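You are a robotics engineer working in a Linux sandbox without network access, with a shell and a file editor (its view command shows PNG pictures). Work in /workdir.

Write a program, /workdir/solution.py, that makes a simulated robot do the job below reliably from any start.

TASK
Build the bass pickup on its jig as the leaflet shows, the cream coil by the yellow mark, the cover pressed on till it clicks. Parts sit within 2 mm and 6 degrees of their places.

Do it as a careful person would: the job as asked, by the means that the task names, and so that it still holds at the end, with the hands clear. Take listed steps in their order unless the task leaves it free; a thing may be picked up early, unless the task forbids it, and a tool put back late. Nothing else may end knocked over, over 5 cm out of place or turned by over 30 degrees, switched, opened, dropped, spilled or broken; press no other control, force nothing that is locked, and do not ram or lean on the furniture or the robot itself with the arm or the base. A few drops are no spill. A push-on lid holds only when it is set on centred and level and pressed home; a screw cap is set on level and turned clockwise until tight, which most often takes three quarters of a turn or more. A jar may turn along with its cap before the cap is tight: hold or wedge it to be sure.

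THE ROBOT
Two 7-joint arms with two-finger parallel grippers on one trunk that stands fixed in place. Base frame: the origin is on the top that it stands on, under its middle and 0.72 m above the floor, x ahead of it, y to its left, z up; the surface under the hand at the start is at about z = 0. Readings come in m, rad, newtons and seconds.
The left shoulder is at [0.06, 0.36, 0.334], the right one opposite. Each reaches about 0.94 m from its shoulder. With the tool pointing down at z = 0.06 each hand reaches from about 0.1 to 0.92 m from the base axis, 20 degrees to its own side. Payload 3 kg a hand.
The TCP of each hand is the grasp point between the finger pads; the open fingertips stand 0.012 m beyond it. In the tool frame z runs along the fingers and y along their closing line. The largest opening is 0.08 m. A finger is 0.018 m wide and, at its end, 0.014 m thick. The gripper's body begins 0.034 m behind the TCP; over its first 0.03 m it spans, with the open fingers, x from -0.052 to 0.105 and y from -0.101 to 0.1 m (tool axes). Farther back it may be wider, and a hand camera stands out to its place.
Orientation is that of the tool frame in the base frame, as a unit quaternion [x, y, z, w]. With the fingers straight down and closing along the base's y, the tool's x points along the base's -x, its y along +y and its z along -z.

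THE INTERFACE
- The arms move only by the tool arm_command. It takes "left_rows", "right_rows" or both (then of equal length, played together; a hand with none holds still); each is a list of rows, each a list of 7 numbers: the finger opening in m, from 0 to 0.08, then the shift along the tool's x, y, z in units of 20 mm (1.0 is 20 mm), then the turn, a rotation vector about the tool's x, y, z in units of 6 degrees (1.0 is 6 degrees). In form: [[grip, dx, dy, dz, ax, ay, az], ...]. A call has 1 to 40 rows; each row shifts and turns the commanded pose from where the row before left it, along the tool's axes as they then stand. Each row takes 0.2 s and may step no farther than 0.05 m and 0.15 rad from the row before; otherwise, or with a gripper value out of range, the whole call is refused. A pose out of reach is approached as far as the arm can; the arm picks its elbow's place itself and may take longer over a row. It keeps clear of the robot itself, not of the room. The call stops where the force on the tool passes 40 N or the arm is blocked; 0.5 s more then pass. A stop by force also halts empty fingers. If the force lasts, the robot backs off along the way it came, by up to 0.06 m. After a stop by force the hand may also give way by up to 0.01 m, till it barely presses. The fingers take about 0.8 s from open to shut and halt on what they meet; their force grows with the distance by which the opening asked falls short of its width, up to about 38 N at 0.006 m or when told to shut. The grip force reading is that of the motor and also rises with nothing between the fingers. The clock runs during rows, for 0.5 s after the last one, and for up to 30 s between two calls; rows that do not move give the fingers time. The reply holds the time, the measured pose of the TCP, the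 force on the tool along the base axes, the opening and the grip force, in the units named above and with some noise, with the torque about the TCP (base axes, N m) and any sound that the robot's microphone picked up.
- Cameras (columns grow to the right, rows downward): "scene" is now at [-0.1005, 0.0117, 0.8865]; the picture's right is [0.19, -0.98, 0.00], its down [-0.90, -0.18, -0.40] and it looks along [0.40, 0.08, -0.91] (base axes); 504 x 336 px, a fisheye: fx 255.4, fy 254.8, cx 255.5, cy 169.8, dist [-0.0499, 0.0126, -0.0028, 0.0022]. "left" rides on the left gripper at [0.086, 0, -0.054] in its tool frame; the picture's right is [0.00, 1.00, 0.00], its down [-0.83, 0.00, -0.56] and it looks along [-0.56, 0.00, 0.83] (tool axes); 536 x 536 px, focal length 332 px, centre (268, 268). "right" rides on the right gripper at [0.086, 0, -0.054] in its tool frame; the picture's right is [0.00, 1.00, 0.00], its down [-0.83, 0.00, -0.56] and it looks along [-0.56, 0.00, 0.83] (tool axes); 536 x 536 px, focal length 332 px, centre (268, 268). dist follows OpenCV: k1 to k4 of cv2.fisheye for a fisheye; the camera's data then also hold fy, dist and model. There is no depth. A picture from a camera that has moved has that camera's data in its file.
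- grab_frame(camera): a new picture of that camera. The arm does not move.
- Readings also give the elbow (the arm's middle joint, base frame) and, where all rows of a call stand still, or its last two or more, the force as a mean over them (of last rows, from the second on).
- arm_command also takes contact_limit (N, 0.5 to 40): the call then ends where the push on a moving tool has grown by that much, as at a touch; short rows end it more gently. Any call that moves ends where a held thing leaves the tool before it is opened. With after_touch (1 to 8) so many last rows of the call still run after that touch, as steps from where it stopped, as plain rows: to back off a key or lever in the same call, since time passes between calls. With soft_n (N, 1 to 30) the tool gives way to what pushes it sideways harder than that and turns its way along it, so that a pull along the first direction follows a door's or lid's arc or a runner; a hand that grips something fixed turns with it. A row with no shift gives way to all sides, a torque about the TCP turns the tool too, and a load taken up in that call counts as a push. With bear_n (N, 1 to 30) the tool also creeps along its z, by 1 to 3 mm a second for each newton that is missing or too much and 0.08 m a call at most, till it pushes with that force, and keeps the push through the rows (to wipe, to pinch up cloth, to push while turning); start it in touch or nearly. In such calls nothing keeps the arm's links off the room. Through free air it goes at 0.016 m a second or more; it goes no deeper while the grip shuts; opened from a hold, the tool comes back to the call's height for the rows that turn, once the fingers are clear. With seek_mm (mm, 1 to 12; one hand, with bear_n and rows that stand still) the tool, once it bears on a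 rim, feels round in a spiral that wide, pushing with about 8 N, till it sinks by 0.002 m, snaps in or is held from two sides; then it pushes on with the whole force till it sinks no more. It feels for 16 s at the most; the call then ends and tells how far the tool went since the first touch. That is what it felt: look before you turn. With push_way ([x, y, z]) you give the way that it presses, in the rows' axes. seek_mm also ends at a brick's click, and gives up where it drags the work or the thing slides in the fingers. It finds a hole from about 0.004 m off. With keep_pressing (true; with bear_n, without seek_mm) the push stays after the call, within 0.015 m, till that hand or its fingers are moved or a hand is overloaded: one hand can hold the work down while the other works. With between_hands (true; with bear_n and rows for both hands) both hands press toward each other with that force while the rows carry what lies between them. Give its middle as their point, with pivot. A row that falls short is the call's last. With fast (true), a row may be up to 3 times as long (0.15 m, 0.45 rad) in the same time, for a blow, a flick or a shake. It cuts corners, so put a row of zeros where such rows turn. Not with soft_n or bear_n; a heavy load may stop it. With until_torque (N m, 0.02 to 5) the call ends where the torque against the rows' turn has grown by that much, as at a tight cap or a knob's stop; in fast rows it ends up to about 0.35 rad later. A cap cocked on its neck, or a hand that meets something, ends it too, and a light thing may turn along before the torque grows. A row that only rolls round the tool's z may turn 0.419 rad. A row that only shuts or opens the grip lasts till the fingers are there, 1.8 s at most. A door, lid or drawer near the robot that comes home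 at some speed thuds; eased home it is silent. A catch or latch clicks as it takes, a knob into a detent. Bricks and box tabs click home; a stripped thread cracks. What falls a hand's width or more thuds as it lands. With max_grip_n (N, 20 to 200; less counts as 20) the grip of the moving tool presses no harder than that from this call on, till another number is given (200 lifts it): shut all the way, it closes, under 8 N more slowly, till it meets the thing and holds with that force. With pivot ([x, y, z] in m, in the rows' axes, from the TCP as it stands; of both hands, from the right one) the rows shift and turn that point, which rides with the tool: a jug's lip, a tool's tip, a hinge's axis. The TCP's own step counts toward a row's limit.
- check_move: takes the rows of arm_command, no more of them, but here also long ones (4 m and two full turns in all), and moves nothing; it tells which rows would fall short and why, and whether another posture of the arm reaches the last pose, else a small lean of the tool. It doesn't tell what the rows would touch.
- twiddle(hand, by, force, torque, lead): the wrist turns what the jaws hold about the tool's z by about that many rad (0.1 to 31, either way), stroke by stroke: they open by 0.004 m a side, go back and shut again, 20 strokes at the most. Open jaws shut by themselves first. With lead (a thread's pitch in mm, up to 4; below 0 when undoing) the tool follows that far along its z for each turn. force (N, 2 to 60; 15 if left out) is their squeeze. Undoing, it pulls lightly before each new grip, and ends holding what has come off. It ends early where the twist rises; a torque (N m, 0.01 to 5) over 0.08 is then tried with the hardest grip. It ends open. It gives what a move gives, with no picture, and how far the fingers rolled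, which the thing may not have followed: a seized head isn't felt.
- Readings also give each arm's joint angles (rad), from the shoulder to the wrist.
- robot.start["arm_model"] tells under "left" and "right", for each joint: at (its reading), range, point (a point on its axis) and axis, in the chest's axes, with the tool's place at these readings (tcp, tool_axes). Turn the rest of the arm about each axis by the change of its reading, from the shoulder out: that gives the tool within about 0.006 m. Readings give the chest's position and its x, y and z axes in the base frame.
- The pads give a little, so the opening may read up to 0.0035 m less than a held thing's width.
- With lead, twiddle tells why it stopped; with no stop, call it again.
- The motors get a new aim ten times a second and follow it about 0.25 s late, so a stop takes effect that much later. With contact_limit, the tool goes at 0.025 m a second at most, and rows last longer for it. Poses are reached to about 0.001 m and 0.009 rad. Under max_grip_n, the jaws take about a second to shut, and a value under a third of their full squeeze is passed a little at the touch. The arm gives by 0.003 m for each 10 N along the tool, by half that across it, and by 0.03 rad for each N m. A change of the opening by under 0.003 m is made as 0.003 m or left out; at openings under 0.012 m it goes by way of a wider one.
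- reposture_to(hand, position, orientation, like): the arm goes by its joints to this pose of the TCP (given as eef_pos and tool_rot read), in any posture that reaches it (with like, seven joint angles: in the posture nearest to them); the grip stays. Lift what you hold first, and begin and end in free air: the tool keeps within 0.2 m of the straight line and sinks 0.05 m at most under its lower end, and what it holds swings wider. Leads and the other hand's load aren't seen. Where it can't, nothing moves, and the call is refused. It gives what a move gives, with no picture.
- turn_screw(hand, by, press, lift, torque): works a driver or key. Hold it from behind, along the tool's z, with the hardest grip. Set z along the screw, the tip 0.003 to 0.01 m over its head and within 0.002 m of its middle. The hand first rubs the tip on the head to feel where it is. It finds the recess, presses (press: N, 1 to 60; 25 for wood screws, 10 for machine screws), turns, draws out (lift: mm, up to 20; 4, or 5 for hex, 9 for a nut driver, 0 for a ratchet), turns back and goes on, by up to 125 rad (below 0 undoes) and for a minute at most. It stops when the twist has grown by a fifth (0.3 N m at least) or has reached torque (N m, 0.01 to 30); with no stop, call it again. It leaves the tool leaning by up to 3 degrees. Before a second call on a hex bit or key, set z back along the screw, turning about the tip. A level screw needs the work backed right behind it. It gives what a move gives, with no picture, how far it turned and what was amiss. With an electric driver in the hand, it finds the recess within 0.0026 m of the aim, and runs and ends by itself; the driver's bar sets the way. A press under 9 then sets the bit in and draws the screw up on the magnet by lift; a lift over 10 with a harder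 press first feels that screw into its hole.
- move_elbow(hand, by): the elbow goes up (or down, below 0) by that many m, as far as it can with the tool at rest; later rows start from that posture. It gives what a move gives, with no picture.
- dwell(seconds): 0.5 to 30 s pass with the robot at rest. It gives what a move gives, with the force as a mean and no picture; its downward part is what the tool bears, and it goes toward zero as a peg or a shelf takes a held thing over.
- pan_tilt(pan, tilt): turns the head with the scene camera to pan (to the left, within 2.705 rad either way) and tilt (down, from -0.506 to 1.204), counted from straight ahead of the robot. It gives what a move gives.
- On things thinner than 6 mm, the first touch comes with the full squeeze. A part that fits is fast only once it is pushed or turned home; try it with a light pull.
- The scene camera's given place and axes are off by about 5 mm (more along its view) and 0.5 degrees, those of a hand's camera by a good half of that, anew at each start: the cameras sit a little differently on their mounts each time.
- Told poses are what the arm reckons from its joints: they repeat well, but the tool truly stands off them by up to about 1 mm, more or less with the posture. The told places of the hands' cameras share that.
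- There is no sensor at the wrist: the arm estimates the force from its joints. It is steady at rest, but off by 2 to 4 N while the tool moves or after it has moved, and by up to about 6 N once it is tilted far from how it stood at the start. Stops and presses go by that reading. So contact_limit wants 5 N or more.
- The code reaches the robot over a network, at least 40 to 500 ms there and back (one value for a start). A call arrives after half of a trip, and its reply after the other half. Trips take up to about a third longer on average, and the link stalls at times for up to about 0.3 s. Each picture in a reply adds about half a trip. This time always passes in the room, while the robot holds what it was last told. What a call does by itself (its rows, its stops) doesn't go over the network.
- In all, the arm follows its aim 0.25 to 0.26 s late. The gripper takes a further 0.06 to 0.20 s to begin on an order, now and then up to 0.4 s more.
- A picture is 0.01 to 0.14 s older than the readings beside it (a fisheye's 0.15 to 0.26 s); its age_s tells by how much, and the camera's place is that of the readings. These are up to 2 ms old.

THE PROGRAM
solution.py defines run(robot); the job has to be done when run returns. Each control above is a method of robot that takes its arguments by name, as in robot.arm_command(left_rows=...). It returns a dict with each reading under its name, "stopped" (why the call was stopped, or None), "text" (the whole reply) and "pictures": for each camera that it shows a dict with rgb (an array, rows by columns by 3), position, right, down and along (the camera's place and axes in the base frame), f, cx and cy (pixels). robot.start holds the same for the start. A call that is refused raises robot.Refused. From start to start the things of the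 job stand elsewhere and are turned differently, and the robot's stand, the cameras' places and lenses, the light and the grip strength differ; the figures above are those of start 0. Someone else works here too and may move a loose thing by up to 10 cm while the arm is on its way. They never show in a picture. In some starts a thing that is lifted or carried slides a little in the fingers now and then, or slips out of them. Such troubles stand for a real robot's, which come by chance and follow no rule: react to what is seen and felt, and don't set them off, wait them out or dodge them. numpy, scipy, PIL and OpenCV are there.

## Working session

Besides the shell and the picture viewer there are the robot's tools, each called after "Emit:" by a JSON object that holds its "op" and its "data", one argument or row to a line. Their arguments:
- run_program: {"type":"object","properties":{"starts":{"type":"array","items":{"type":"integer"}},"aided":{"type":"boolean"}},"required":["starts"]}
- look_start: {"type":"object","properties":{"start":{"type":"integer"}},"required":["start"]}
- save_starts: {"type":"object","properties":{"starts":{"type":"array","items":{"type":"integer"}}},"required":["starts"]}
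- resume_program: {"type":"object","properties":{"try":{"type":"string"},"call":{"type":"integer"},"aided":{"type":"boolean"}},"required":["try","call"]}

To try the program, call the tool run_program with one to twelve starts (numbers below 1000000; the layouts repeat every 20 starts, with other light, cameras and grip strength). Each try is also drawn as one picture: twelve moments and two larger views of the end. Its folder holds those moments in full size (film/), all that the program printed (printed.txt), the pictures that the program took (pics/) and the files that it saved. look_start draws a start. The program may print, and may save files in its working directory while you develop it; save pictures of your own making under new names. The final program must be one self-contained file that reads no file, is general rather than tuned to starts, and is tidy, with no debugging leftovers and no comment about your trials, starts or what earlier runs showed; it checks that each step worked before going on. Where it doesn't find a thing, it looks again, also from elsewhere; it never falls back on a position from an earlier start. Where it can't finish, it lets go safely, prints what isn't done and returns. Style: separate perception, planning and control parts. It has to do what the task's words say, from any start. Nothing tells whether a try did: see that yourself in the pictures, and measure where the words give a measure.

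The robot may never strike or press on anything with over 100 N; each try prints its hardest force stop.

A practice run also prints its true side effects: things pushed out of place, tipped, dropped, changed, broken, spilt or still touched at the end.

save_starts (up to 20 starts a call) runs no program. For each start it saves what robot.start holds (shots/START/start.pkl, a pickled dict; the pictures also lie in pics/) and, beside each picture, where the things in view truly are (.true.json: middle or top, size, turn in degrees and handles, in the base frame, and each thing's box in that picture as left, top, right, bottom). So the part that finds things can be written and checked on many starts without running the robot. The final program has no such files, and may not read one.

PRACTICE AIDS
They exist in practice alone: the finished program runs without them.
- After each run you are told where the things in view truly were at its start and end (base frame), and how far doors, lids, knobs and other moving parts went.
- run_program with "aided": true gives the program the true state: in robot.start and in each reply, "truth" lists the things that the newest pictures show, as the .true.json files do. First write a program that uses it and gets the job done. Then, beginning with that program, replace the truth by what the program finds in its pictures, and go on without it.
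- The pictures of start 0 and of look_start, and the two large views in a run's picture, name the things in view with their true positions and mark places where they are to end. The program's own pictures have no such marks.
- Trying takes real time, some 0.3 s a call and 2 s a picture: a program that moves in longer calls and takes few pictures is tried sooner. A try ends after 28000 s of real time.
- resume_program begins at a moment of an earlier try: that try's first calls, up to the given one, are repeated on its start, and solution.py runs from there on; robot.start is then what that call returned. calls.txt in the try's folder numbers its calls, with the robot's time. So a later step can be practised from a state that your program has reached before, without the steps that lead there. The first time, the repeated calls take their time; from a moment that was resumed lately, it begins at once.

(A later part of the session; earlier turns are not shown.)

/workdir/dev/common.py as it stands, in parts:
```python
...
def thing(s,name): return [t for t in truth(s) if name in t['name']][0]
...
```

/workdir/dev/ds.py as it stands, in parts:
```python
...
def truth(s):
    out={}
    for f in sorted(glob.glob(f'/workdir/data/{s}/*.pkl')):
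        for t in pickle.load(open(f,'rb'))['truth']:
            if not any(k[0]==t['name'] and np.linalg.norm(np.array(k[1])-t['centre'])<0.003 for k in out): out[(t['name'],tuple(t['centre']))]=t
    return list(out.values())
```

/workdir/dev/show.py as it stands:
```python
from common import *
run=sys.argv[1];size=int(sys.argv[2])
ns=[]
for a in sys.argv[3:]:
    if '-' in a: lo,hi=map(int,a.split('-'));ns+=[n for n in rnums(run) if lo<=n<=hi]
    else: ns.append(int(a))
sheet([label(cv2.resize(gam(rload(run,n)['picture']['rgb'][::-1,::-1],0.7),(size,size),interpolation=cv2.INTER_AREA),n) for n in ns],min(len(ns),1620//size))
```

```bash
cd /workdir && cat dev/t8.py dev/t11.py; cat dev/proto2.py
```

```text
from common import *
def topedges(part): e=part.edges;return e[(e[:,12]==0)&(e[:,8]>0.5)]
import collections
res=collections.defaultdict(list)
def colour(views,part,pose):
    pts=np.array([(x,y,1) for x in np.linspace(-.4,.4,7) for y in (-.36,.36)])*part.size
    if part is BAR: pts[:,1]*=.5
    out=[]
    for v in views:
        px=v.project(carry(pose,pts));ok=sample(v.free,px)[:,0]>.9
        out+=list(sample(v.rgb,px)[ok])
    return np.median(out,0) if out else np.zeros(3)
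for s in range(20):
    J=np.array(thing(s,'jig')['centre'][:2])
    R=[view(s,n,ccam(s,'right')) for n in('c0','c1','c2')]
    L=[view(s,n,ccam(s,'left')) for n in('p0','p3','p4','p5')]
    F=[view(s,'find',cam(s,'left'))]
    aR=np.array([J+[-.2,0],J+[.22,.48]]);aL=np.array([J+[-.22,-.46],J+[.2,0]])
    t0=time.time()
    for part,name,V,area,lv,sl in [(JIG,'jig',F,np.array([[.05,-.25],[.5,.3]]),[0],leeway(2,2,0,0,0,2)),(PLATE,'plate',R,aR,[0,.008,.016],leeway(2,2,4,4,3,2)),(BAR,'ferrite',R,aR,[0,.008,.016],leeway(2,2,4,4,3,2)),(CREAM,'cream',R,aR,[0,.008],leeway(2,3,4,14,6,2)),(RED,'red',R,aR,[0,.008],leeway(2,3,4,14,6,2)),(COVER,'cover',L,aL,[0,.008],leeway(2,2,4,5,4,2))]:
        P=proposals(V,topedges(part),lv,np.arange(0,360 if part in(JIG,POLE_BOARD) else 180,3 if part.size[0]<.2 else 2),area,1.5*MM,5)
        t=thing(s,name);good=[];bad=[]
        for i,p in enumerate(P):
            q=refine(V,part.edges,search(V,part.edges,p,sl,sigmas=(3,3,1.5,1.5)),sl);a=agreement(V,part.edges,q)
            c=carry(q,[0,0,part.size[2]/2]);e=(c-t['centre'])*1000
            if np.linalg.norm(e[:2])<6 and abs(wrap(yaw_of(q)-t['yaw'],360 if part in(JIG,POLE_BOARD) else 180))<7: good.append((round(a,2),i,e.round(1),round(tilt_of(q)),t['tilt'],colour(V,part,q).round()))
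            elif not(part in(CREAM,RED) and min(np.linalg.norm(c[:2]-thing(s,k)['centre'][:2]) for k in('cream','red'))<0.005): bad.append((round(a,2),i,colour(V,part,q).round()))
        res[name].append((s,good[:1],max(bad,key=lambda b:b[0])))
    print(s,round(time.time()-t0,1),end=' ',flush=True)
print()
import re
for k,v in res.items():
    print(k)
    for r in v: print('  ',re.sub(r'np.float64|array|[()]| (?= )','',str(r)))
from common import *
WL=float(sys.argv[2]) if len(sys.argv)>2 else .6
def tint(rgb):
    l=np.log(rgb+10);r,g,b=np.moveaxis(l,-1,0)
    return np.stack([l.mean(-1),3*(r-g),r+g-2*b],-1)
def metal(v,ref):
    L,a,b=np.moveaxis(tint(blur(v.rgb,0.9))-ref,-1,0)
    return np.dstack([WL*L-np.minimum(np.hypot(a-.38,b-.48)/.5,1.2),np.clip(b-.8*a-.4,0,1.2)]).astype(np.float32)
def lay(view,image,corner,shape,height,cell):
    to_camera = (inverse(view.pose) @ shift(*corner, height))[:3, [0, 1, 3]] * [cell, cell, 1]
    lens = np.array([[view.focal, 0, view.centre[0]], [0, view.focal, view.centre[1]], [0, 0, 1]])
    laid = cv2.warpPerspective(np.dstack([image, view.free * view.steep]), lens @ to_camera, shape[::-1], flags=cv2.INTER_LINEAR | cv2.WARP_INVERSE_MAP)
    return laid[...,:-1],(cv2.erode(laid[..., -1], np.ones((5, 5), np.uint8)) > 0.99).astype(np.float32)
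def focus(V,corner,shape,h):
    tot=0;cov=0
    for v in V:
        im,seen=lay(v,v.tint,corner,shape,h,MM)
        w=(seen*np.clip(2*cv2.blur(seen,(25,25))-1,0.02,1))[...,None]
        tot=tot+w*im;cov=cov+w
    return tot/(cov+1e-3),np.clip(cov[...,0]/1.5,0,1)
def kern(f):
    y,x=np.mgrid[-17:18,-17:18];return f(x,y).astype(np.uint8)
def contrast(im,inner,outer,A2):
    mean=lambda k:cv2.filter2D(im,-1,(k/k.sum()).astype(np.float32))
    return (1-A1)*mean(inner)+A1*cv2.erode(im,inner)-(1-A2)*mean(outer)-A2*cv2.dilate(im,outer)
A1=float(sys.argv[3]);A2=float(sys.argv[4])
out=[];ims=[];G=[];B=[];C=[]
for s in range(20):
    J=np.array(thing(s,'jig')['centre'][:2]);c=ccam(s,'left')
    V=[view(s,n,c) for n in sys.argv[1].split(',')]
    pts=carry(tpose(thing(s,'jig')),np.array([(x,y,20) for x in range(-60,61,20) for y in(-25,0,30)])*MM)
    ref=np.mean([np.median(tint(sample(v.rgb,v.project(pts))),0) for v in [view(s,f'jl{i}',c) for i in range(4)]],0)
    for v in V: v.tint=metal(v,ref)
    corner=J+[-.2,-.42];shape=(345,340)
    T=[t for t in truth(s) if 'pole piece' in t['name']]
    t0=time.time();R=[]
    X=np.stack([*np.meshgrid(np.arange(shape[1]),np.arange(shape[0])),np.zeros(shape)],-1)*MM+[*corner,0]
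    l=np.abs(carry(inverse(tpose(thing(s,'cover'))),X));mask=~((l[...,0]<.051)&(l[...,1]<.030))
    l=carry(inverse(tpose(thing(s,'pole board'))),X)*1000
    db=np.maximum(np.abs(l[...,0])-120,np.abs(l[...,1])-62.5);dr=np.maximum(np.abs(l[...,0]+43.5)-67.5,np.abs(l[...,1])-37)
    dh=np.min([np.hypot(l[...,0]-x,l[...,1]-y) for x,y in RACK_HOLES],0)
    mask&=np.hypot(X[...,0]-.06,X[...,1]+.36)>.11
    ok={-.006:dh<3,0:db>1,.008:(db<3)&((dr>1)|(dh<3)),.016:dr<3}
    def peaks(sc,z,st):
        b=sc.max(-1)*mask*ok[lv]*cv
        for p in map(tuple,np.argwhere((b==ndimage.maximum_filter(b,7))&(b>0.07))):
            c=shift(*X[p]+[0,0,z])@(np.eye(4) if st else turn('z',by[p])@turn('y',90))
            q=refine(V,POLE.edges,c,leeway(1,1,.2,0,0,0) if st else leeway(.2,1,1,6,0,0),reaches=(2,1.5))
            R.append((b[p]+agreement(V,POLE.edges,q),q[:3,3],st,sc[p].argmax()))
    for lv in(0,.008,.016):
        im,cv=focus(V,corner,shape,lv+.022)
        peaks(contrast(blur(im,1.0),kern(lambda x,y:np.hypot(x,y)<3.2),kern(lambda x,y:abs(np.hypot(x,y)-6.8)<.5),A2),lv+.011,True)
        im,cv=focus(V,corner,shape,lv+.007);im=blur(im,1.0);best=np.zeros((*shape,2));by=np.zeros(shape)
        for yaw in np.radians(range(0,180,12)):
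            box=lambda x,y,a,b:np.maximum(abs(x*np.cos(yaw)+y*np.sin(yaw))-a,abs(y*np.cos(yaw)-x*np.sin(yaw))-b)
            old=best.max(-1);best=np.maximum(best,contrast(im,kern(lambda x,y:box(x,y,9,1.6)<0),kern(lambda x,y:abs(box(x,y,14,6.3))<.5),.8))
            by[best.max(-1)>old]=np.degrees(yaw)
        peaks(best,lv+.005,False)
    R.sort(key=lambda r:-r[0]);good=[];A=[]
    for r in R:
        if not any(np.linalg.norm(o[1][:2]-r[1][:2])<.012 for o in A): A.append(r)
    R=A
    for t in T:
        m=[r for r in R if np.linalg.norm(r[1]-t['centre'])<0.004 and r[2]==(t['tilt']<45) and r[3]==(t['name'][0]=='g')]
        good.append(('L' if t['tilt']>45 else '')+(f'{m[0][0]:.2f}' if m else 'MISS'));G.append(m[0][0] if m else 0)
        if m: C.append((m[0][1]-t['centre'])*1000)
    bad=[r for r in R if min(np.linalg.norm(r[1]-t['centre'])+(r[2]!=(t['tilt']<45)) for t in T)>0.004][:2];B.append(bad[0][0] if bad else 0)
    for r in bad:
        g=np.arange(-22,22,1/3)*MM
        Y=np.stack([*np.meshgrid(g,g),np.zeros((len(g),len(g)))],-1)+r[1]+[0,0,.011 if r[2] else .002]
        w=[sample(v.free*v.steep,v.project(Y)) for v in V]
        ims.append(label(gam(sum(sample(v.rgb,v.project(Y))*k for v,k in zip(V,w))/(sum(w)+1e-3),.7),f"{s}{'S' if r[2] else 'L'}{r[0]:.2f} z{r[1][2]*1000:.0f} {'sg'[r[3]]}"))
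    if len(sys.argv)>5: print(s,' '.join(good),'| bad',' '.join(f"{'S' if r[2] else 'L'}{r[0]:.2f}" for r in bad),round(time.time()-t0,1))
print(sys.argv[1:],np.sort(G)[:8],np.sort(B)[-8:],np.std(C,0))
sheet(ims,10)
@spied
def run(robot):
    import re
    L=Arm(robot,'left');R=Arm(robot,'right')
    def park(A):
        q=np.array([0.44,-0.2,-1.45,2.5,0,0.4,0]);p=A.kinematics.forward(q)[0]
        A.aim=p;A._read(robot.reposture_to(hand=A.side,position=p[:3,3].tolist(),like=q.tolist(),orientation=Rotation.from_matrix(p[:3,:3]).as_quat().tolist()))
    R.move(shift(0,-0.10,0)@R.aim);park(R)
    L.move(shift(-0.08,0.06,0)@L.aim)
    rng=np.random.default_rng(0);data=[]
    for A,B,sg in((L,R,-1),(R,L,1)):
        if A is R:
            L.travel(tool_down([0.30,0.10,0.2],-45,0));park(L)
            R.travel(tool_down([0.385,-0.36,0.12],0,0));R.travel(tool_down([0.27,-0.10,0.12],50,0))
        home=tool_down([0.29,0.0,0.12],sg*90)
        A.travel(home)
        for x,y,h in[(.25,.2,150),(.25,.2,30),(.35,.25,10),(.3,.1,170)]:
            A.move(tool_down([x,sg*y,0.10],sg*h));log(robot.last[A.side+'_elbow'])
            A.move(home);log(robot.last[A.side+'_elbow'])
        try: A._read(robot.move_elbow(hand=A.side,by=0.2));log(robot.last[A.side+'_elbow'],fmt(inverse(home)@A.pose))
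        except robot.Refused: pass
        A.move(home,rest=2);log(fmt(inverse(home)@A.pose))
        A.travel(tool_down([0.31,sg*.15,0.11],sg*90))
        base=np.array([.06,sg*.36])
        for i in range(150):
            b=np.radians(-sg*rng.uniform(-15,85));z=rng.uniform(.015,.14);h=sg*rng.uniform(0,180)
            tilt=np.eye(4) if i%2 else turn('x',rng.uniform(-15,15))@turn('y',rng.uniform(-25,25))
            P=[tool_down([*(base+r*np.array([np.cos(b),np.sin(b)])),z],h)@tilt for r in np.arange(.27,.09,-.006)]
            rows=[];a=A.aim
            for p in P:
                s=step_of(inverse(a)@p);rows.append([0.03,*(s[:3]/.02).tolist(),*(np.degrees(s[3:])/6).tolist()]);a=p
            data.append((A.side,P,robot._r.check_move(**{A.side+'_rows':rows})['text']))
    _pk.dump(data,open('keep.pkl','wb'))
```

View /workdir/start0/pics/000_scene.png

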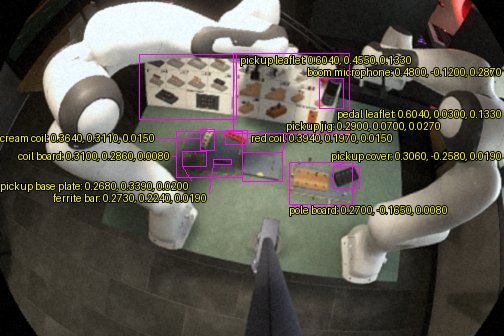

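```bash
cd /workdir && ls runs/010_start12 | head -20; ls runs/010_start12/film; cut -c1-220 runs/010_start12/log.txt | sed -n 1,120p; cat dev/ds.py; ls data/0
```

```text
calls.txt
film
film.png
log.txt
pics
printed.txt
solution.py
v0008.pkl
v0011.pkl
v0014.pkl
v0017.pkl
v0024.pkl
v0027.pkl
v0030.pkl
v0033.pkl
v0036.pkl
v0040.pkl
v0043.pkl
v0051.pkl
v0059.pkl
00_0s.png
01_25s.png
02_47s.png
03_77s.png
04_101s.png
05_130s.png
06_161s.png
07_203s.png
08_254s.png
09_335s.png
10_415s.png
11_501s.png
  #1 arm_c r t=1.2 [ 484.7 -546.8  288.3] F [-0.7, -0.1, 0.1] gap 80.1 0.0    right joints allow a turn about the tool's z of: [2.443, -3.316]
  #2 repos r t=3.2 [ 260.  -680.4  249.7] F [0.3, 0.1, 0.1] gap 80.1 0.0  ('q', [-1.025, -0.403, 0.01, 2.719, 0.007, 0.827, -0.005])  
  #3 arm_c l t=4.4 [404.7  67.5 264.8] F [1.5, 0.3, 2.3] gap 80.1 0.0    left joints allow a turn about the tool's z of: [4.363, -1.396]
  #4 repos l t=5.5 [290.2  49.8 240. ] F [0.2, 1.7, 2.5] gap 80.1 0.1  ('q', [0.819, -0.264, 0.038, 2.59, 0.241, 0.995, 0.709])  
  #5 repos l t=8.1 [270.1  49.9 169.6] F [-1.6, 1.4, 1.4] gap 80.1 0.1  ('q', [0.967, -0.209, 0.009, 2.8, 0.0, 0.553, -0.602])  
  #6 repos l t=9.5 [289.5 -50.1  99.8] F [-0.2, 2.9, 1.6] gap 80.1 0.1  ('q', [0.998, 0.223, 0.058, 2.498, -0.035, 0.426, -0.487])  
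  #8 PIC left
  #9 repos l t=13.5 [309.8 -29.9 101.1] F [0.6, 0.6, 1.0] gap 80.1 0.0  ('q', [1.028, 0.204, -0.024, 2.524, 0.005, 0.41, 0.997])  
  #11 PIC left
  #12 repos l t=19.7 [270.2 -29.8 100.5] F [-1.5, 1.4, 0.4] gap 80.1 0.2  ('q', [0.963, 0.168, 0.105, 2.588, -0.04, 0.387, -2.035])  
  #14 PIC left
  #15 repos l t=24.0 [290.4 -74.4  90.9] F [1.0, 1.7, 0.9] gap 80.1 0.0  ('q', [1.136, 0.38, -0.017, 2.208, -0.171, 0.848, -0.319])  
  #17 PIC left
jig left [-0.08  0.04  0.41  0.06 -0.06  0.08]
  #18 repos l t=27.2 [300.2 100.  199.5] F [-2.0, -0.4, 0.6] gap 80.1 0.0  ('q', [0.815, -0.365, 0.01, 2.845, 0.007, 0.658, 0.03])  
  #19 repos l t=30.9 [259.9 679.9 250.2] F [-1.1, -0.4, 1.1] gap 80.1 0.1  ('q', [-1.021, -0.405, 0.009, 2.721, 0.007, 0.829, -0.007])  
  #20 repos r t=33.4 [ 384.9 -359.9  119.7] F [-0.3, -1.8, 1.0] gap 80.1 0.0  ('q', [-0.017, -0.169, 0.019, 2.964, -0.003, 0.347, 0.003])  
  #21 repos r t=35.5 [ 270.1 -100.   119.5] F [0.5, -0.8, 0.0] gap 80.1 0.1  ('q', [0.848, -0.143, 0.047, 2.932, 0.014, 0.354, 0.01])  
  #22 repos r t=37.1 [289.3  -9.9 101.1] F [-0.8, 0.7, 0.2] gap 80.1 0.0  ('q', [0.997, 0.115, -0.005, 2.667, -0.003, 0.358, -0.578])  
  #24 PIC right
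  #25 repos r t=41.1 [309.9 -30.2 100.9] F [-0.2, 1.3, 0.9] gap 80.1 0.0  ('q', [0.97, 0.105, -0.045, 2.684, 0.012, 0.349, 0.918])  
  #27 PIC right
  #28 repos r t=47.2 [269.8 -30.5 100.8] F [-1.3, -0.9, -0.2] gap 80.1 0.1  ('q', [0.841, 0.059, 0.157, 2.754, -0.026, 0.332, -2.121])  
  #30 PIC right
  #31 repos r t=51.6 [289.8  13.8  90.7] F [-1.0, 0.1, 0.9] gap 80.1 0.0  ('q', [1.063, 0.265, -0.003, 2.402, -0.215, 0.761, -0.333])  
  #33 PIC right
jig right [ 0.01  0.09  0.43  0.01 -0.05  0.61]
  #34 repos r t=54.5 [330.3 176.7 192.1] F [-0.5, 0.4, 0.5] gap 80.1 0.1  ('q', [1.105, 0.401, 0.023, 1.864, -0.099, 1.04, -0.387])  
  #36 PIC right
===== plate
  #37 reposture_to REFUSED it found no way there; nothing moved
  #38 arm_c r t=57.5 [268.4 264.9 108.5] F [-0.1, 0.2, 0.3] gap 80.1 0.0    right joints allow a turn about the tool's z of: [0.0, -3.84]
  #40 PIC right
  #41 arm_c r t=59.6 [267.4 265.4  68.9] F [-1.4, -0.6, 0.4] gap 80.1 0.0    right joints allow a turn about the tool's z of: [1.571, -3.84]
  #43 PIC right
part [-0.18  0.92  0.08  0.06 -0.38  0.76] 0.6772812241849672
  #44 arm_c r t=62.0 [267.1 264.5  48.3] F [0.6, -0.5, 0.8] gap 63.9 0.1    right joints allow a turn about the tool's z of: [2.443, -3.84]
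  #45 arm_c r t=63.8 [267.1 264.7  28.4] F [0.3, 0.2, -0.1] gap 63.9 0.1 {'contact_limit': 8}   right joints allow a turn about the tool's z of: [2.618, -3.84]
  #46 arm_c r t=65.6 [267.2 264.6  28.4] F [0.38, 0.2, 0.07] gap 47.1 31.0    right joints allow a turn about the tool's z of: [2.618, -3.84]
  #47 arm_c r t=67.0 [267.4 264.8  94.6] F [-0.6, -0.4, -1.4] gap 47.1 31.1    right joints allow a turn about the tool's z of: [0.524, -3.84]
  #48 repos r t=69.3 [290.6 -29.6  87.1] F [0.0, -0.6, -0.6] gap 47.1 30.8  ('q', [0.937, 0.131, 0.021, 2.709, -0.024, 0.307, -0.6])  
  #49 arm_c r t=70.0 [290.  -30.3  70. ] F [-0.9, -0.4, -0.8] gap 47.1 30.0    right joints allow a turn about the tool's z of: [3.491, -3.84]
  #51 PIC right
inhand [-0.08 -0.17 -0.09  0.19 -0.23  0.08] [-0.12  0.06 -0.08 -0.16  0.37 -0.14] 0.6149677403604186 truth [  0.29   0.08  -0.78  -0.19   0.1  179.11]
  #52 arm_c r t=72.4 [290.1 -30.2  67.7] F [0.39, -0.4, -0.22] gap 47.1 30.5    right joints allow a turn about the tool's z of: [3.491, -3.84]
  #53 arm_c r t=76.6 [290.4 -29.9  33.5] F [0.5, -0.8, 6.5] gap 47.1 30.4 {'contact_limit': 8}   right joints allow a turn about the tool's z of: [3.491, -3.84]
  #54 arm_c r t=77.8 [290.4 -29.9  33.5] F [0.44, -0.85, 6.61] gap 47.1 30.6    right joints allow a turn about the tool's z of: [3.491, -3.84]
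at [ 0.14 -0.3   0.65  0.5  -0.09  0.18]
  #55 arm_c r t=79.8 [290.3 -29.9  33.5] F [0.69, 1.34, 0.95] gap 56.1 0.1    right joints allow a turn about the tool's z of: [3.491, -3.84]
  #56 arm_c r t=81.3 [290.  -30.2  94.8] F [0.2, 0.6, -0.9] gap 56.1 0.0    right joints allow a turn about the tool's z of: [2.793, -3.142]
  #57 arm_c r t=83.1 [290.2 -30.   94.9] F [0.12, 0.16, -0.76] gap 80.1 0.1    right joints allow a turn about the tool's z of: [2.793, -3.142]
  #59 PIC right
placed [ 0.27 -0.23 -0.7  -0.23 -0.66  0.23] 0.5620529723768702 [{'name': 'pickup base plate', 'centre': [0.29, -0.029, 0.024], 'size': [0.09, 0.048, 0.008], 'yaw': -90.0, 'tilt': 0, 'foot_top_z': [0.02, 0.028]}]
===== ferrite
  #60 repos r t=86.0 [264.  150.  108.3] F [-0.1, 0.0, -0.6] gap 80.1 0.1  ('q', [1.18, 0.368, 0.01, 2.222, -0.007, 0.555, -0.342])  
  #62 PIC right
  #63 arm_c r t=88.0 [264.3 150.7  69.2] F [-0.7, 0.4, 1.4] gap 80.1 0.0    right joints allow a turn about the tool's z of: [2.967, -4.014]
  #65 PIC right
part [ 0.26  0.13  0.16 -0.    0.    0.78] 0.596937422195832
  #66 arm_c r t=90.5 [264.  150.4  48.4] F [0.4, 0.0, 0.9] gap 28.1 0.1    right joints allow a turn about the tool's z of: [2.967, -4.014]
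  #67 arm_c r t=92.1 [263.7 150.4  28.7] F [-0.2, 1.0, -0.1] gap 28.1 0.0 {'contact_limit': 8}   right joints allow a turn about the tool's z of: [2.967, -4.014]
  #68 arm_c r t=93.8 [263.7 150.3  28.6] F [-0.27, 0.89, -0.13] gap 11.2 31.1    right joints allow a turn about the tool's z of: [2.967, -4.014]
  #69 arm_c r t=95.4 [263.8 150.1  95.2] F [0.5, 0.2, -0.2] gap 0.0 23.0   stopped in row 4 (right hand): the held thing left the tool; the commanded pose is now the measured one right joints allow a turn about the tool'
  #70 repos r t=97.1 [290.1 -30.3  87.1] F [-0.8, 0.9, -0.1] gap 0.0 23.4  ('q', [0.946, 0.127, 0.014, 2.716, -0.005, 0.297, -0.611])  
  #71 arm_c r t=97.9 [290.1 -30.3  70. ] F [-0.5, -0.3, 0.6] gap 0.0 24.0    right joints allow a turn about the tool's z of: [3.491, -3.84]
  #73 PIC right
inhand [-0.56  0.21 -0.05 -0.04 -0.21 -0.17] [ 0.61 -0.04 -0.02 -0.04  0.13  0.18] -0.030345927310212926 truth [181.08  25.26 -41.89   0.1   -0.09 178.76]
  #74 arm_c r t=100.2 [290.4 -29.4  67.1] F [-0.33, 0.5, 0.77] gap 0.0 24.0    right joints allow a turn about the tool's z of: [3.491, -3.84]
  #75 arm_c r t=101.2 [290.4 -29.4  67.1] F [-0.1, 0.5, 0.7] gap 0.0 23.4    right joints allow a turn about the tool's z of: [3.491, -3.84]
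  #76 arm_c r t=102.2 [290.4 -29.4  67.1] F [-0.2, 0.3, 0.7] gap 0.0 23.4    right joints allow a turn about the tool's z of: [3.491, -3.84]
  #77 arm_c r t=103.2 [289.6 -29.   67.1] F [0.4, 0.0, -0.1] gap 0.0 23.6    right joints allow a turn about the tool's z of: [3.491, -3.84]
  #78 arm_c r t=104.1 [289.6 -29.1  67.1] F [0.4, 0.0, 0.0] gap 0.0 23.7    right joints allow a turn about the tool's z of: [3.491, -3.84]
  #79 arm_c r t=108.1 [290.3 -29.7  34.5] F [0.8, 0.0, 3.6] gap 0.0 22.9 {'contact_limit': 8}   right joints allow a turn about the tool's z of: [3.491, -3.84]
  #80 arm_c r t=109.3 [290.3 -29.7  34.5] F [0.77, 0.17, 3.85] gap 0.0 23.6    right joints allow a turn about the tool's z of: [3.491, -3.84]
at [-0.3  -0.19 -0.42 -0.03 -0.26  0.02]
  #81 arm_c r t=110.9 [290.4 -29.5  34.5] F [0.24, -0.56, 3.63] gap 13.9 0.0    right joints allow a turn about the tool's z of: [3.491, -3.84]
  #82 arm_c r t=112.2 [289.9 -30.3  94. ] F [0.1, 1.1, -1.4] gap 13.9 0.1    right joints allow a turn about the tool's z of: [2.793, -3.142]
  #83 arm_c r t=114.2 [290.  -30.2  94.4] F [-0.22, 0.8, -1.29] gap 80.1 0.1    right joints allow a turn about the tool's z of: [2.793, -3.142]
  #85 PIC right
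placed [-0.37 -0.37 -0.49 -0.02  0.43  0.4 ] 0.06735272985923266 [{'name': 'ferrite bar', 'centre': [0.264, 0.15, 0.019], 'size': [0.068, 0.012, 0.006], 'yaw': -91.0, 'tilt': 0, 'foot_top_z': [0.016, 0.022]}]
===== cream
  #86 repos r t=117.9 [379.5 245.4 101.8] F [-1.1, -0.3, 0.1] gap 80.1 0.0  ('q', [1.072, 0.702, 0.016, 1.655, -0.017, 0.787, 0.396])  
  #88 PIC right
  #89 arm_c r t=120.1 [379.8 245.5  62.4] F [-0.8, 0.3, 0.3] gap 80.1 0.1    right joints allow a turn about the tool's z of: [2.094, -4.538]
  #91 PIC right
part [-0.54  0.28  0.   -0.01 -0.72  0.77] 0.7649323041849008
  #92 arm_c r t=122.6 [379.1 244.7  41.6] F [-0.2, 0.2, 0.8] gap 39.1 0.1    right joints allow a turn about the tool's z of: [2.094, -4.538]
  #93 arm_c r t=124.3 [379.4 244.7  22.2] F [-0.8, -0.2, 1.6] gap 39.1 0.1 {'contact_limit': 8}   right joints allow a turn about the tool's z of: [2.094, -4.538]
  #94 arm_c r t=126.0 [379.4 244.7  22.2] F [-0.77, -0.1, 1.59] gap 22.8 31.1    right joints allow a turn about the tool's z of: [2.094, -4.538]
  #95 arm_c r t=127.4 [379.4 244.5  95. ] F [-0.3, 0.1, -1.6] gap 22.8 31.3    right joints allow a turn about the tool's z of: [2.094, -4.538]
  #96 repos r t=129.9 [278.2 -30.3  89.6] F [1.5, 0.7, -0.8] gap 22.8 30.8  ('q', [0.934, 0.108, 0.047, 2.737, -0.026, 0.3, -0.569])  
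  #97 arm_c r t=130.7 [278.1 -30.1  72.2] F [-0.5, 0.0, -0.2] gap 22.8 31.1    right joints allow a turn about the tool's z of: [3.491, -3.84]
  #99 PIC right
inhand [ 0.42 -0.04 -0.14  0.13 -0.3   0.11] [-0.38 -0.08  0.35 -0.1   0.41 -0.17] 0.45327946926192947 truth [-0.23 -0.05  0.05  0.04  0.17 -0.52]
  #100 arm_c r t=133.1 [278.2 -30.   69.2] F [-0.93, 1.07, -0.27] gap 22.8 30.9    right joints allow a turn about the tool's z of: [3.491, -3.84]
  #101 arm_c r t=134.1 [278.2 -30.   69.2] F [-1.0, 1.0, -0.3] gap 22.8 30.8    right joints allow a turn about the tool's z of: [3.491, -3.84]
  #102 arm_c r t=135.0 [277.9 -30.7  68.9] F [-0.2, 0.2, -0.8] gap 22.8 30.8    right joints allow a turn about the tool's z of: [3.491, -3.84]
  #103 arm_c r t=136.0 [277.9 -30.7  68.9] F [-0.2, 0.2, -0.8] gap 22.8 31.3    right joints allow a turn about the tool's z of: [3.491, -3.84]
  #104 arm_c r t=137.0 [279.3 -30.9  68.7] F [-0.4, -0.5, 0.0] gap 22.8 30.9    right joints allow a turn about the tool's z of: [3.491, -3.84]
  #105 arm_c r t=140.6 [278.6 -30.6  42.4] F [-0.3, 0.6, 1.5] gap 22.8 30.9 {'contact_limit': 8}  stopped in row 14 (right hand): the force on the tool changed by as much as was asked; the commanded pose now lies on the 
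  #106 arm_c r t=141.8 [278.6 -30.7  42.4] F [-0.29, 0.64, 1.47] gap 22.8 30.8    right joints allow a turn about the tool's z of: [3.491, -3.84]
at [-0.22 -0.45 -0.38  0.03 -0.37 -0.12]
  #107 arm_c r t=143.4 [278.7 -30.8  42.3] F [-0.36, 0.49, 1.43] gap 30.8 0.0    right joints allow a turn about the tool's z of: [3.491, -3.84]
  #108 arm_c r t=144.6 [278.3 -30.7  95.3] F [0.7, 0.8, -0.6] gap 30.8 0.0    right joints allow a turn about the tool's z of: [2.618, -3.142]
  #109 arm_c r t=146.3 [278.3 -30.7  95.1] F [0.72, 0.77, -0.49] gap 80.1 0.0    right joints allow a turn about the tool's z of: [2.618, -3.142]
  #111 PIC right
placed [ 0.72 -0.08 -2.44  0.42 -0.67 -0.06] 0.6089297374002807 [{'name': 'cream coil', 'centre': [0.278, -0.03, 0.034], 'size': [0.088, 0.023, 0.013], 'yaw': 90.0, 'tilt': 5, 'foot_top_z': [0.026, 0.041]}]
===== red
  #112 repos r t=149.4 [371.8 140.9 106.2] F [0.4, -0.8, -0.6] gap 80.1 0.2  ('q', [0.969, 0.461, 0.045, 2.068, -0.033, 0.616, -0.691])  
  #114 PIC right
  #115 arm_c r t=151.6 [372.2 141.3  65.9] F [-0.5, 0.9, -0.5] gap 80.1 0.0    right joints allow a turn about the tool's z of: [3.316, -3.491]
  #117 PIC right
part [-0.28  0.4  -0.11 -0.01 -0.52  0.16] 0.7546005948636834
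  #118 arm_c r t=154.3 [371.8 140.8  45.9] F [0.2, -0.1, 0.2] gap 38.9 0.1    right joints allow a turn about the tool's z of: [3.316, -3.491]
  #119 arm_c r t=155.9 [371.8 140.4  26.1] F [-0.4, 0.1, 1.1] gap 38.9 0.0 {'contact_limit': 8}   right joints allow a turn about the tool's z of: [3.316, -3.491]
  #120 arm_c r t=157.6 [371.8 140.4  26.2] F [-0.36, 0.07, 1.24] gap 22.8 30.8    right joints allow a turn about the tool's z of: [3.316, -3.491]
  #121 arm_c r t=159.0 [371.6 140.3  95. ] F [0.3, 0.2, -0.6] gap 22.8 31.3    right joints allow a turn about the tool's z of: [3.316, -3.491]
  #122 repos r t=160.8 [302.2 -30.4  93.3] F [0.5, 0.9, -0.9] gap 22.8 30.7  ('q', [0.915, 0.12, 0.021, 2.698, 0.0, 0.318, -0.649])  
  #123 arm_c r t=161.6 [302.1 -30.   76.1] F [-0.1, 1.6, -0.8] gap 22.8 30.5    right joints allow a turn about the tool's z of: [3.491, -3.84]
  #125 PIC right
import pickle,glob,numpy as np
def load(s,n): return pickle.load(open(f'/workdir/data/{s}/{n}.pkl','rb'))
def truth(s):
    out={}
    for f in sorted(glob.glob(f'/workdir/data/{s}/*.pkl')):
        for t in pickle.load(open(f,'rb'))['truth']:
            if not any(k[0]==t['name'] and np.linalg.norm(np.array(k[1])-t['centre'])<0.003 for k in out): out[(t['name'],tuple(t['centre']))]=t
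    return list(out.values())
c0.pkl
c1.pkl
c2.pkl
c3.pkl
c4.pkl
find.pkl
jl0.pkl
jl1.pkl
jl2.pkl
jl3.pkl
jr0.pkl
jr1.pkl
jr2.pkl
jr3.pkl
log.txt
p0.pkl
p1.pkl
p2.pkl
p3.pkl
p4.pkl
p5.pkl
```

```bash
cd /workdir && python dev/show.py 010_start12 400 8 36 43 51 59 99 111 125 && cp /tmp/m.png /tmp/m1.png; cut -c1-200 runs/010_start12/log.txt | grep -n "=====\|PIC" | sed -n 30,110p | cut -c1-90 | tr '\n' ';'
```

```text
141:  #145 PIC left;143:===== {'name': 'silver pole piece', 'centre': [0.358, -0.148, 0.011], 'size': [0.01, 0;145:  #148 PIC left;147:  #151 PIC left;150:  #154 PIC left;155:  #159 PIC left;161:  #166 PIC left;168:  #173 PIC left;170:===== {'name': 'silver pole piece', 'centre': [0.355, -0.265, 0.011], 'size': [0.01, 0;172:  #176 PIC left;174:  #179 PIC left;177:  #182 PIC left;182:  #187 PIC left;188:  #194 PIC left;195:  #201 PIC left;197:===== {'name': 'silver pole piece', 'centre': [0.246, -0.238, 0.019], 'size': [0.01, 0;199:  #204 PIC left;201:  #207 PIC left;204:  #210 PIC left;209:  #215 PIC left;211:  #218 PIC left;218:  #225 PIC left;220:===== {'name': 'silver pole piece', 'centre': [0.213, -0.257, 0.019], 'size': [0.01, 0;223:  #229 PIC left;225:  #232 PIC left;228:  #235 PIC left;233:  #240 PIC left;239:  #247 PIC left;246:  #254 PIC left;248:===== {'name': 'gold pole piece', 'centre': [0.324, -0.255, 0.019], 'size': [0.01, 0.0;250:  #257 PIC left;252:  #260 PIC left;255:  #263 PIC left;260:  #268 PIC left;262:  #271 PIC left;269:  #278 PIC left;271:===== {'name': 'gold pole piece', 'centre': [0.311, -0.186, 0.019], 'size': [0.01, 0.0;273:  #281 PIC left;275:  #284 PIC left;278:  #287 PIC left;283:  #292 PIC left;285:  #295 PIC left;292:  #302 PIC left;294:===== {'name': 'gold pole piece', 'centre': [0.291, -0.239, 0.019], 'size': [0.01, 0.0;296: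  #305 PIC left;298:  #308 PIC left;301:  #311 PIC left;306:  #316 PIC left;312:  #323 PIC left;319:  #330 PIC left;321:===== {'name': 'gold pole piece', 'centre': [0.291, -0.273, 0.019], 'size': [0.01, 0.0;324:  #334 PIC left;326:  #337 PIC left;329:  #340 PIC left;334:  #345 PIC left;340:  #352 PIC left;344:  #356 PIC left;351:  #363 PIC left;353:===== cover;356:  #367 PIC left;358:  #370 PIC left;367:  #379 PIC left;376:  #387 PIC left;392:  #403 PIC left;395:  #406 PIC left;
```

View /tmp/m1.png

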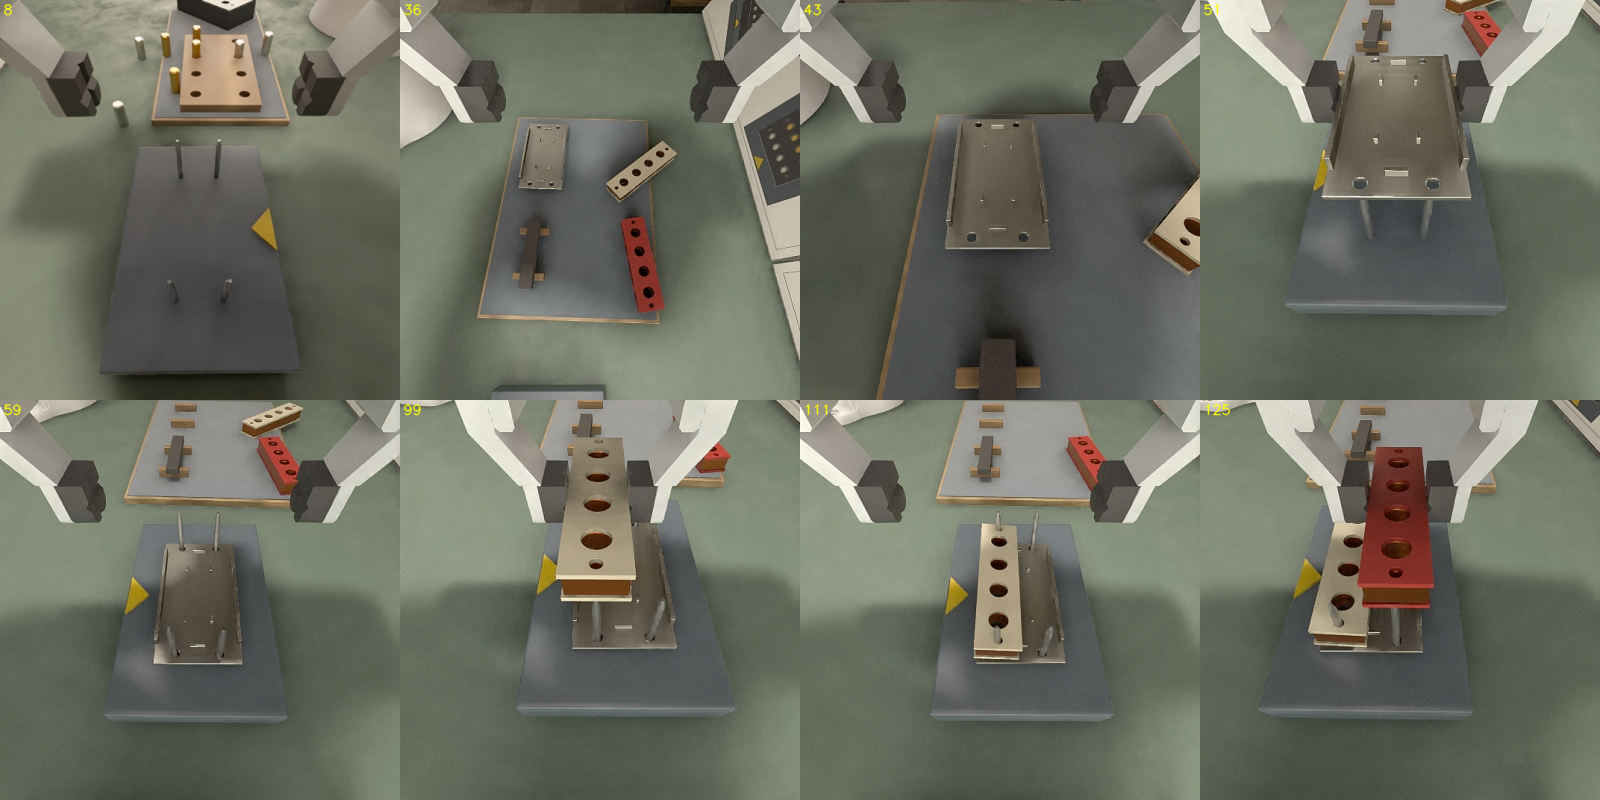

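```bash
cd /workdir && python dev/show.py 010_start12 400 145 148 151 159 166 247 363 379 387 403 406 356 && cp /tmp/m.png /tmp/m1.png; cd dev; python - <<'E'
from common import *
for s in range(20):
    T=truth(s);J=thing(s,'jig')['centre']
    f=lambda t:f"({t['centre'][0]*1000:.0f},{t['centre'][1]*1000:.0f},z{t['foot_top_z'][0]*1000:.0f},y{t['yaw']:.0f},t{t['tilt']})"
    print(s,J[:2],' '.join(k[:3]+f(thing(s,k)) for k in('plate','ferrite','cream','red coil','cover')),'LY',' '.join(f(t) for t in T if 'pole piece' in t['name'] and t['tilt']>20))
print({t['name'] for s in range(20) for t in truth(s)})
E
```

```text
0 [0.29, 0.07] pla(268,339,z16,y-87,t0) fer(273,224,z16,y-87,t0) cre(364,311,z8,y-9,t0) red(394,197,z8,y-106,t0) cov(306,-258,z8,y121,t0) LY (191,-201,z-1,y88,t90)
1 [0.29, -0.03] pla(265,275,z16,y-90,t0) fer(265,160,z16,y-90,t0) cre(398,288,z0,y123,t11) red(328,243,z8,y97,t0) cov(270,-347,z8,y0,t0) LY (348,-214,z-2,y-91,t90)
2 [0.29, 0.07] pla(276,375,z16,y-91,t0) fer(273,260,z16,y-91,t0) cre(371,303,z8,y-10,t0) red(373,201,z8,y-29,t0) cov(287,-254,z8,y-175,t0) LY (234,-23,z-2,y-1,t90)
3 [0.29, -0.03] pla(265,275,z16,y-90,t0) fer(265,160,z16,y-90,t0) cre(397,218,z0,y-22,t9) red(377,118,z8,y-9,t0) cov(278,-345,z8,y1,t0) LY 
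4 [0.29, 0.07] pla(265,375,z16,y-90,t0) fer(265,260,z16,y-90,t0) cre(394,326,z0,y-17,t9) red(371,177,z0,y4,t0) cov(257,-248,z8,y-23,t0) LY 
5 [0.29, 0.07] pla(265,375,z16,y-90,t0) fer(265,260,z16,y-90,t0) cre(375,320,z8,y154,t0) red(379,205,z8,y114,t0) cov(209,-274,z0,y-157,t6) LY (310,-28,z-1,y0,t90)
6 [0.29, 0.07] pla(265,340,z16,y-85,t0) fer(274,225,z16,y-85,t0) cre(404,321,z0,y-85,t22) red(370,236,z8,y-172,t0) cov(291,-258,z8,y-94,t0) LY 
7 [0.29, 0.07] pla(265,375,z16,y-90,t0) fer(265,260,z16,y-90,t0) cre(350,378,z8,y-90,t0) red(376,180,z0,y-171,t0) cov(244,-254,z8,y-141,t0) LY (357,-61,z-2,y-71,t90)
8 [0.29, 0.07] pla(267,377,z16,y-90,t0) fer(266,262,z16,y-90,t0) cre(395,367,z0,y37,t10) red(373,196,z0,y-123,t10) cov(270,-247,z8,y0,t0) LY 
9 [0.29, 0.07] pla(265,352,z16,y-84,t0) fer(278,238,z16,y-84,t0) cre(384,357,z8,y-39,t0) red(396,235,z8,y110,t0) cov(212,-263,z0,y52,t8) LY (338,-133,z-2,y91,t90)
10 [0.29, 0.02] pla(260,306,z16,y-82,t0) fer(277,192,z16,y-82,t0) cre(398,305,z0,y-23,t9) red(327,161,z8,y86,t0) cov(270,-297,z8,y0,t0) LY 
11 [0.24, 0.02] pla(226,292,z16,y-83,t0) fer(239,178,z16,y-83,t0) cre(310,305,z8,y-83,t0) red(346,160,z8,y-69,t0) cov(253,-314,z8,y41,t0) LY 
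12 [0.29, -0.03] pla(268,265,z16,y-92,t0) fer(264,150,z16,y-92,t0) cre(380,245,z8,y40,t0) red(372,141,z8,y99,t0) cov(266,-370,z8,y-45,t0) LY 
13 [0.29, -0.03] pla(265,275,z16,y-90,t0) fer(265,160,z16,y-90,t0) cre(325,289,z8,y103,t0) red(364,98,z0,y-42,t12) cov(270,-347,z8,y0,t0) LY 
14 [0.29, 0.07] pla(265,375,z16,y-90,t0) fer(265,260,z16,y-90,t0) cre(402,309,z0,y-85,t26) red(331,176,z0,y-172,t0) cov(317,-262,z0,y70,t9) LY (350,-112,z-2,y90,t90) (280,-30,z-2,y180,t90) (193,-174,z-2,y92,t90)
15 [0.29, -0.03] pla(274,263,z16,y-90,t0) fer(273,148,z16,y-90,t0) cre(367,224,z8,y-78,t0) red(401,122,z0,y161,t10) cov(298,-348,z8,y174,t0) LY 
16 [0.24, 0.02] pla(232,325,z16,y-85,t0) fer(241,211,z16,y-85,t0) cre(317,335,z8,y-85,t0) red(347,142,z0,y43,t9) cov(220,-297,z8,y0,t0) LY (135,-240,z-1,y90,t90)
17 [0.29, 0.02] pla(252,302,z16,y-75,t0) fer(281,190,z16,y-75,t0) cre(352,307,z8,y12,t0) red(396,242,z8,y67,t0) cov(225,-304,z8,y120,t0) LY (188,-229,z-2,y91,t90) (244,-79,z-2,y-179,t90)
18 [0.29, -0.03] pla(260,254,z16,y-87,t0) fer(266,139,z16,y-87,t0) cre(395,261,z0,y60,t11) red(354,168,z8,y11,t0) cov(270,-347,z8,y0,t0) LY 
19 [0.29, 0.07] pla(264,361,z16,y-93,t0) fer(259,246,z16,y-93,t0) cre(349,360,z8,y-93,t0) red(392,224,z0,y-83,t18) cov(205,-237,z0,y-28,t8) LY 
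{'boom microphone', 'pedal leaflet', 'red coil', 'pole board', 'cream coil', 'ferrite bar', 'pickup cover', 'pickup leaflet', 'silver pole piece', 'pickup jig', 'pickup base plate', 'coil board', 'gold pole piece'}
```

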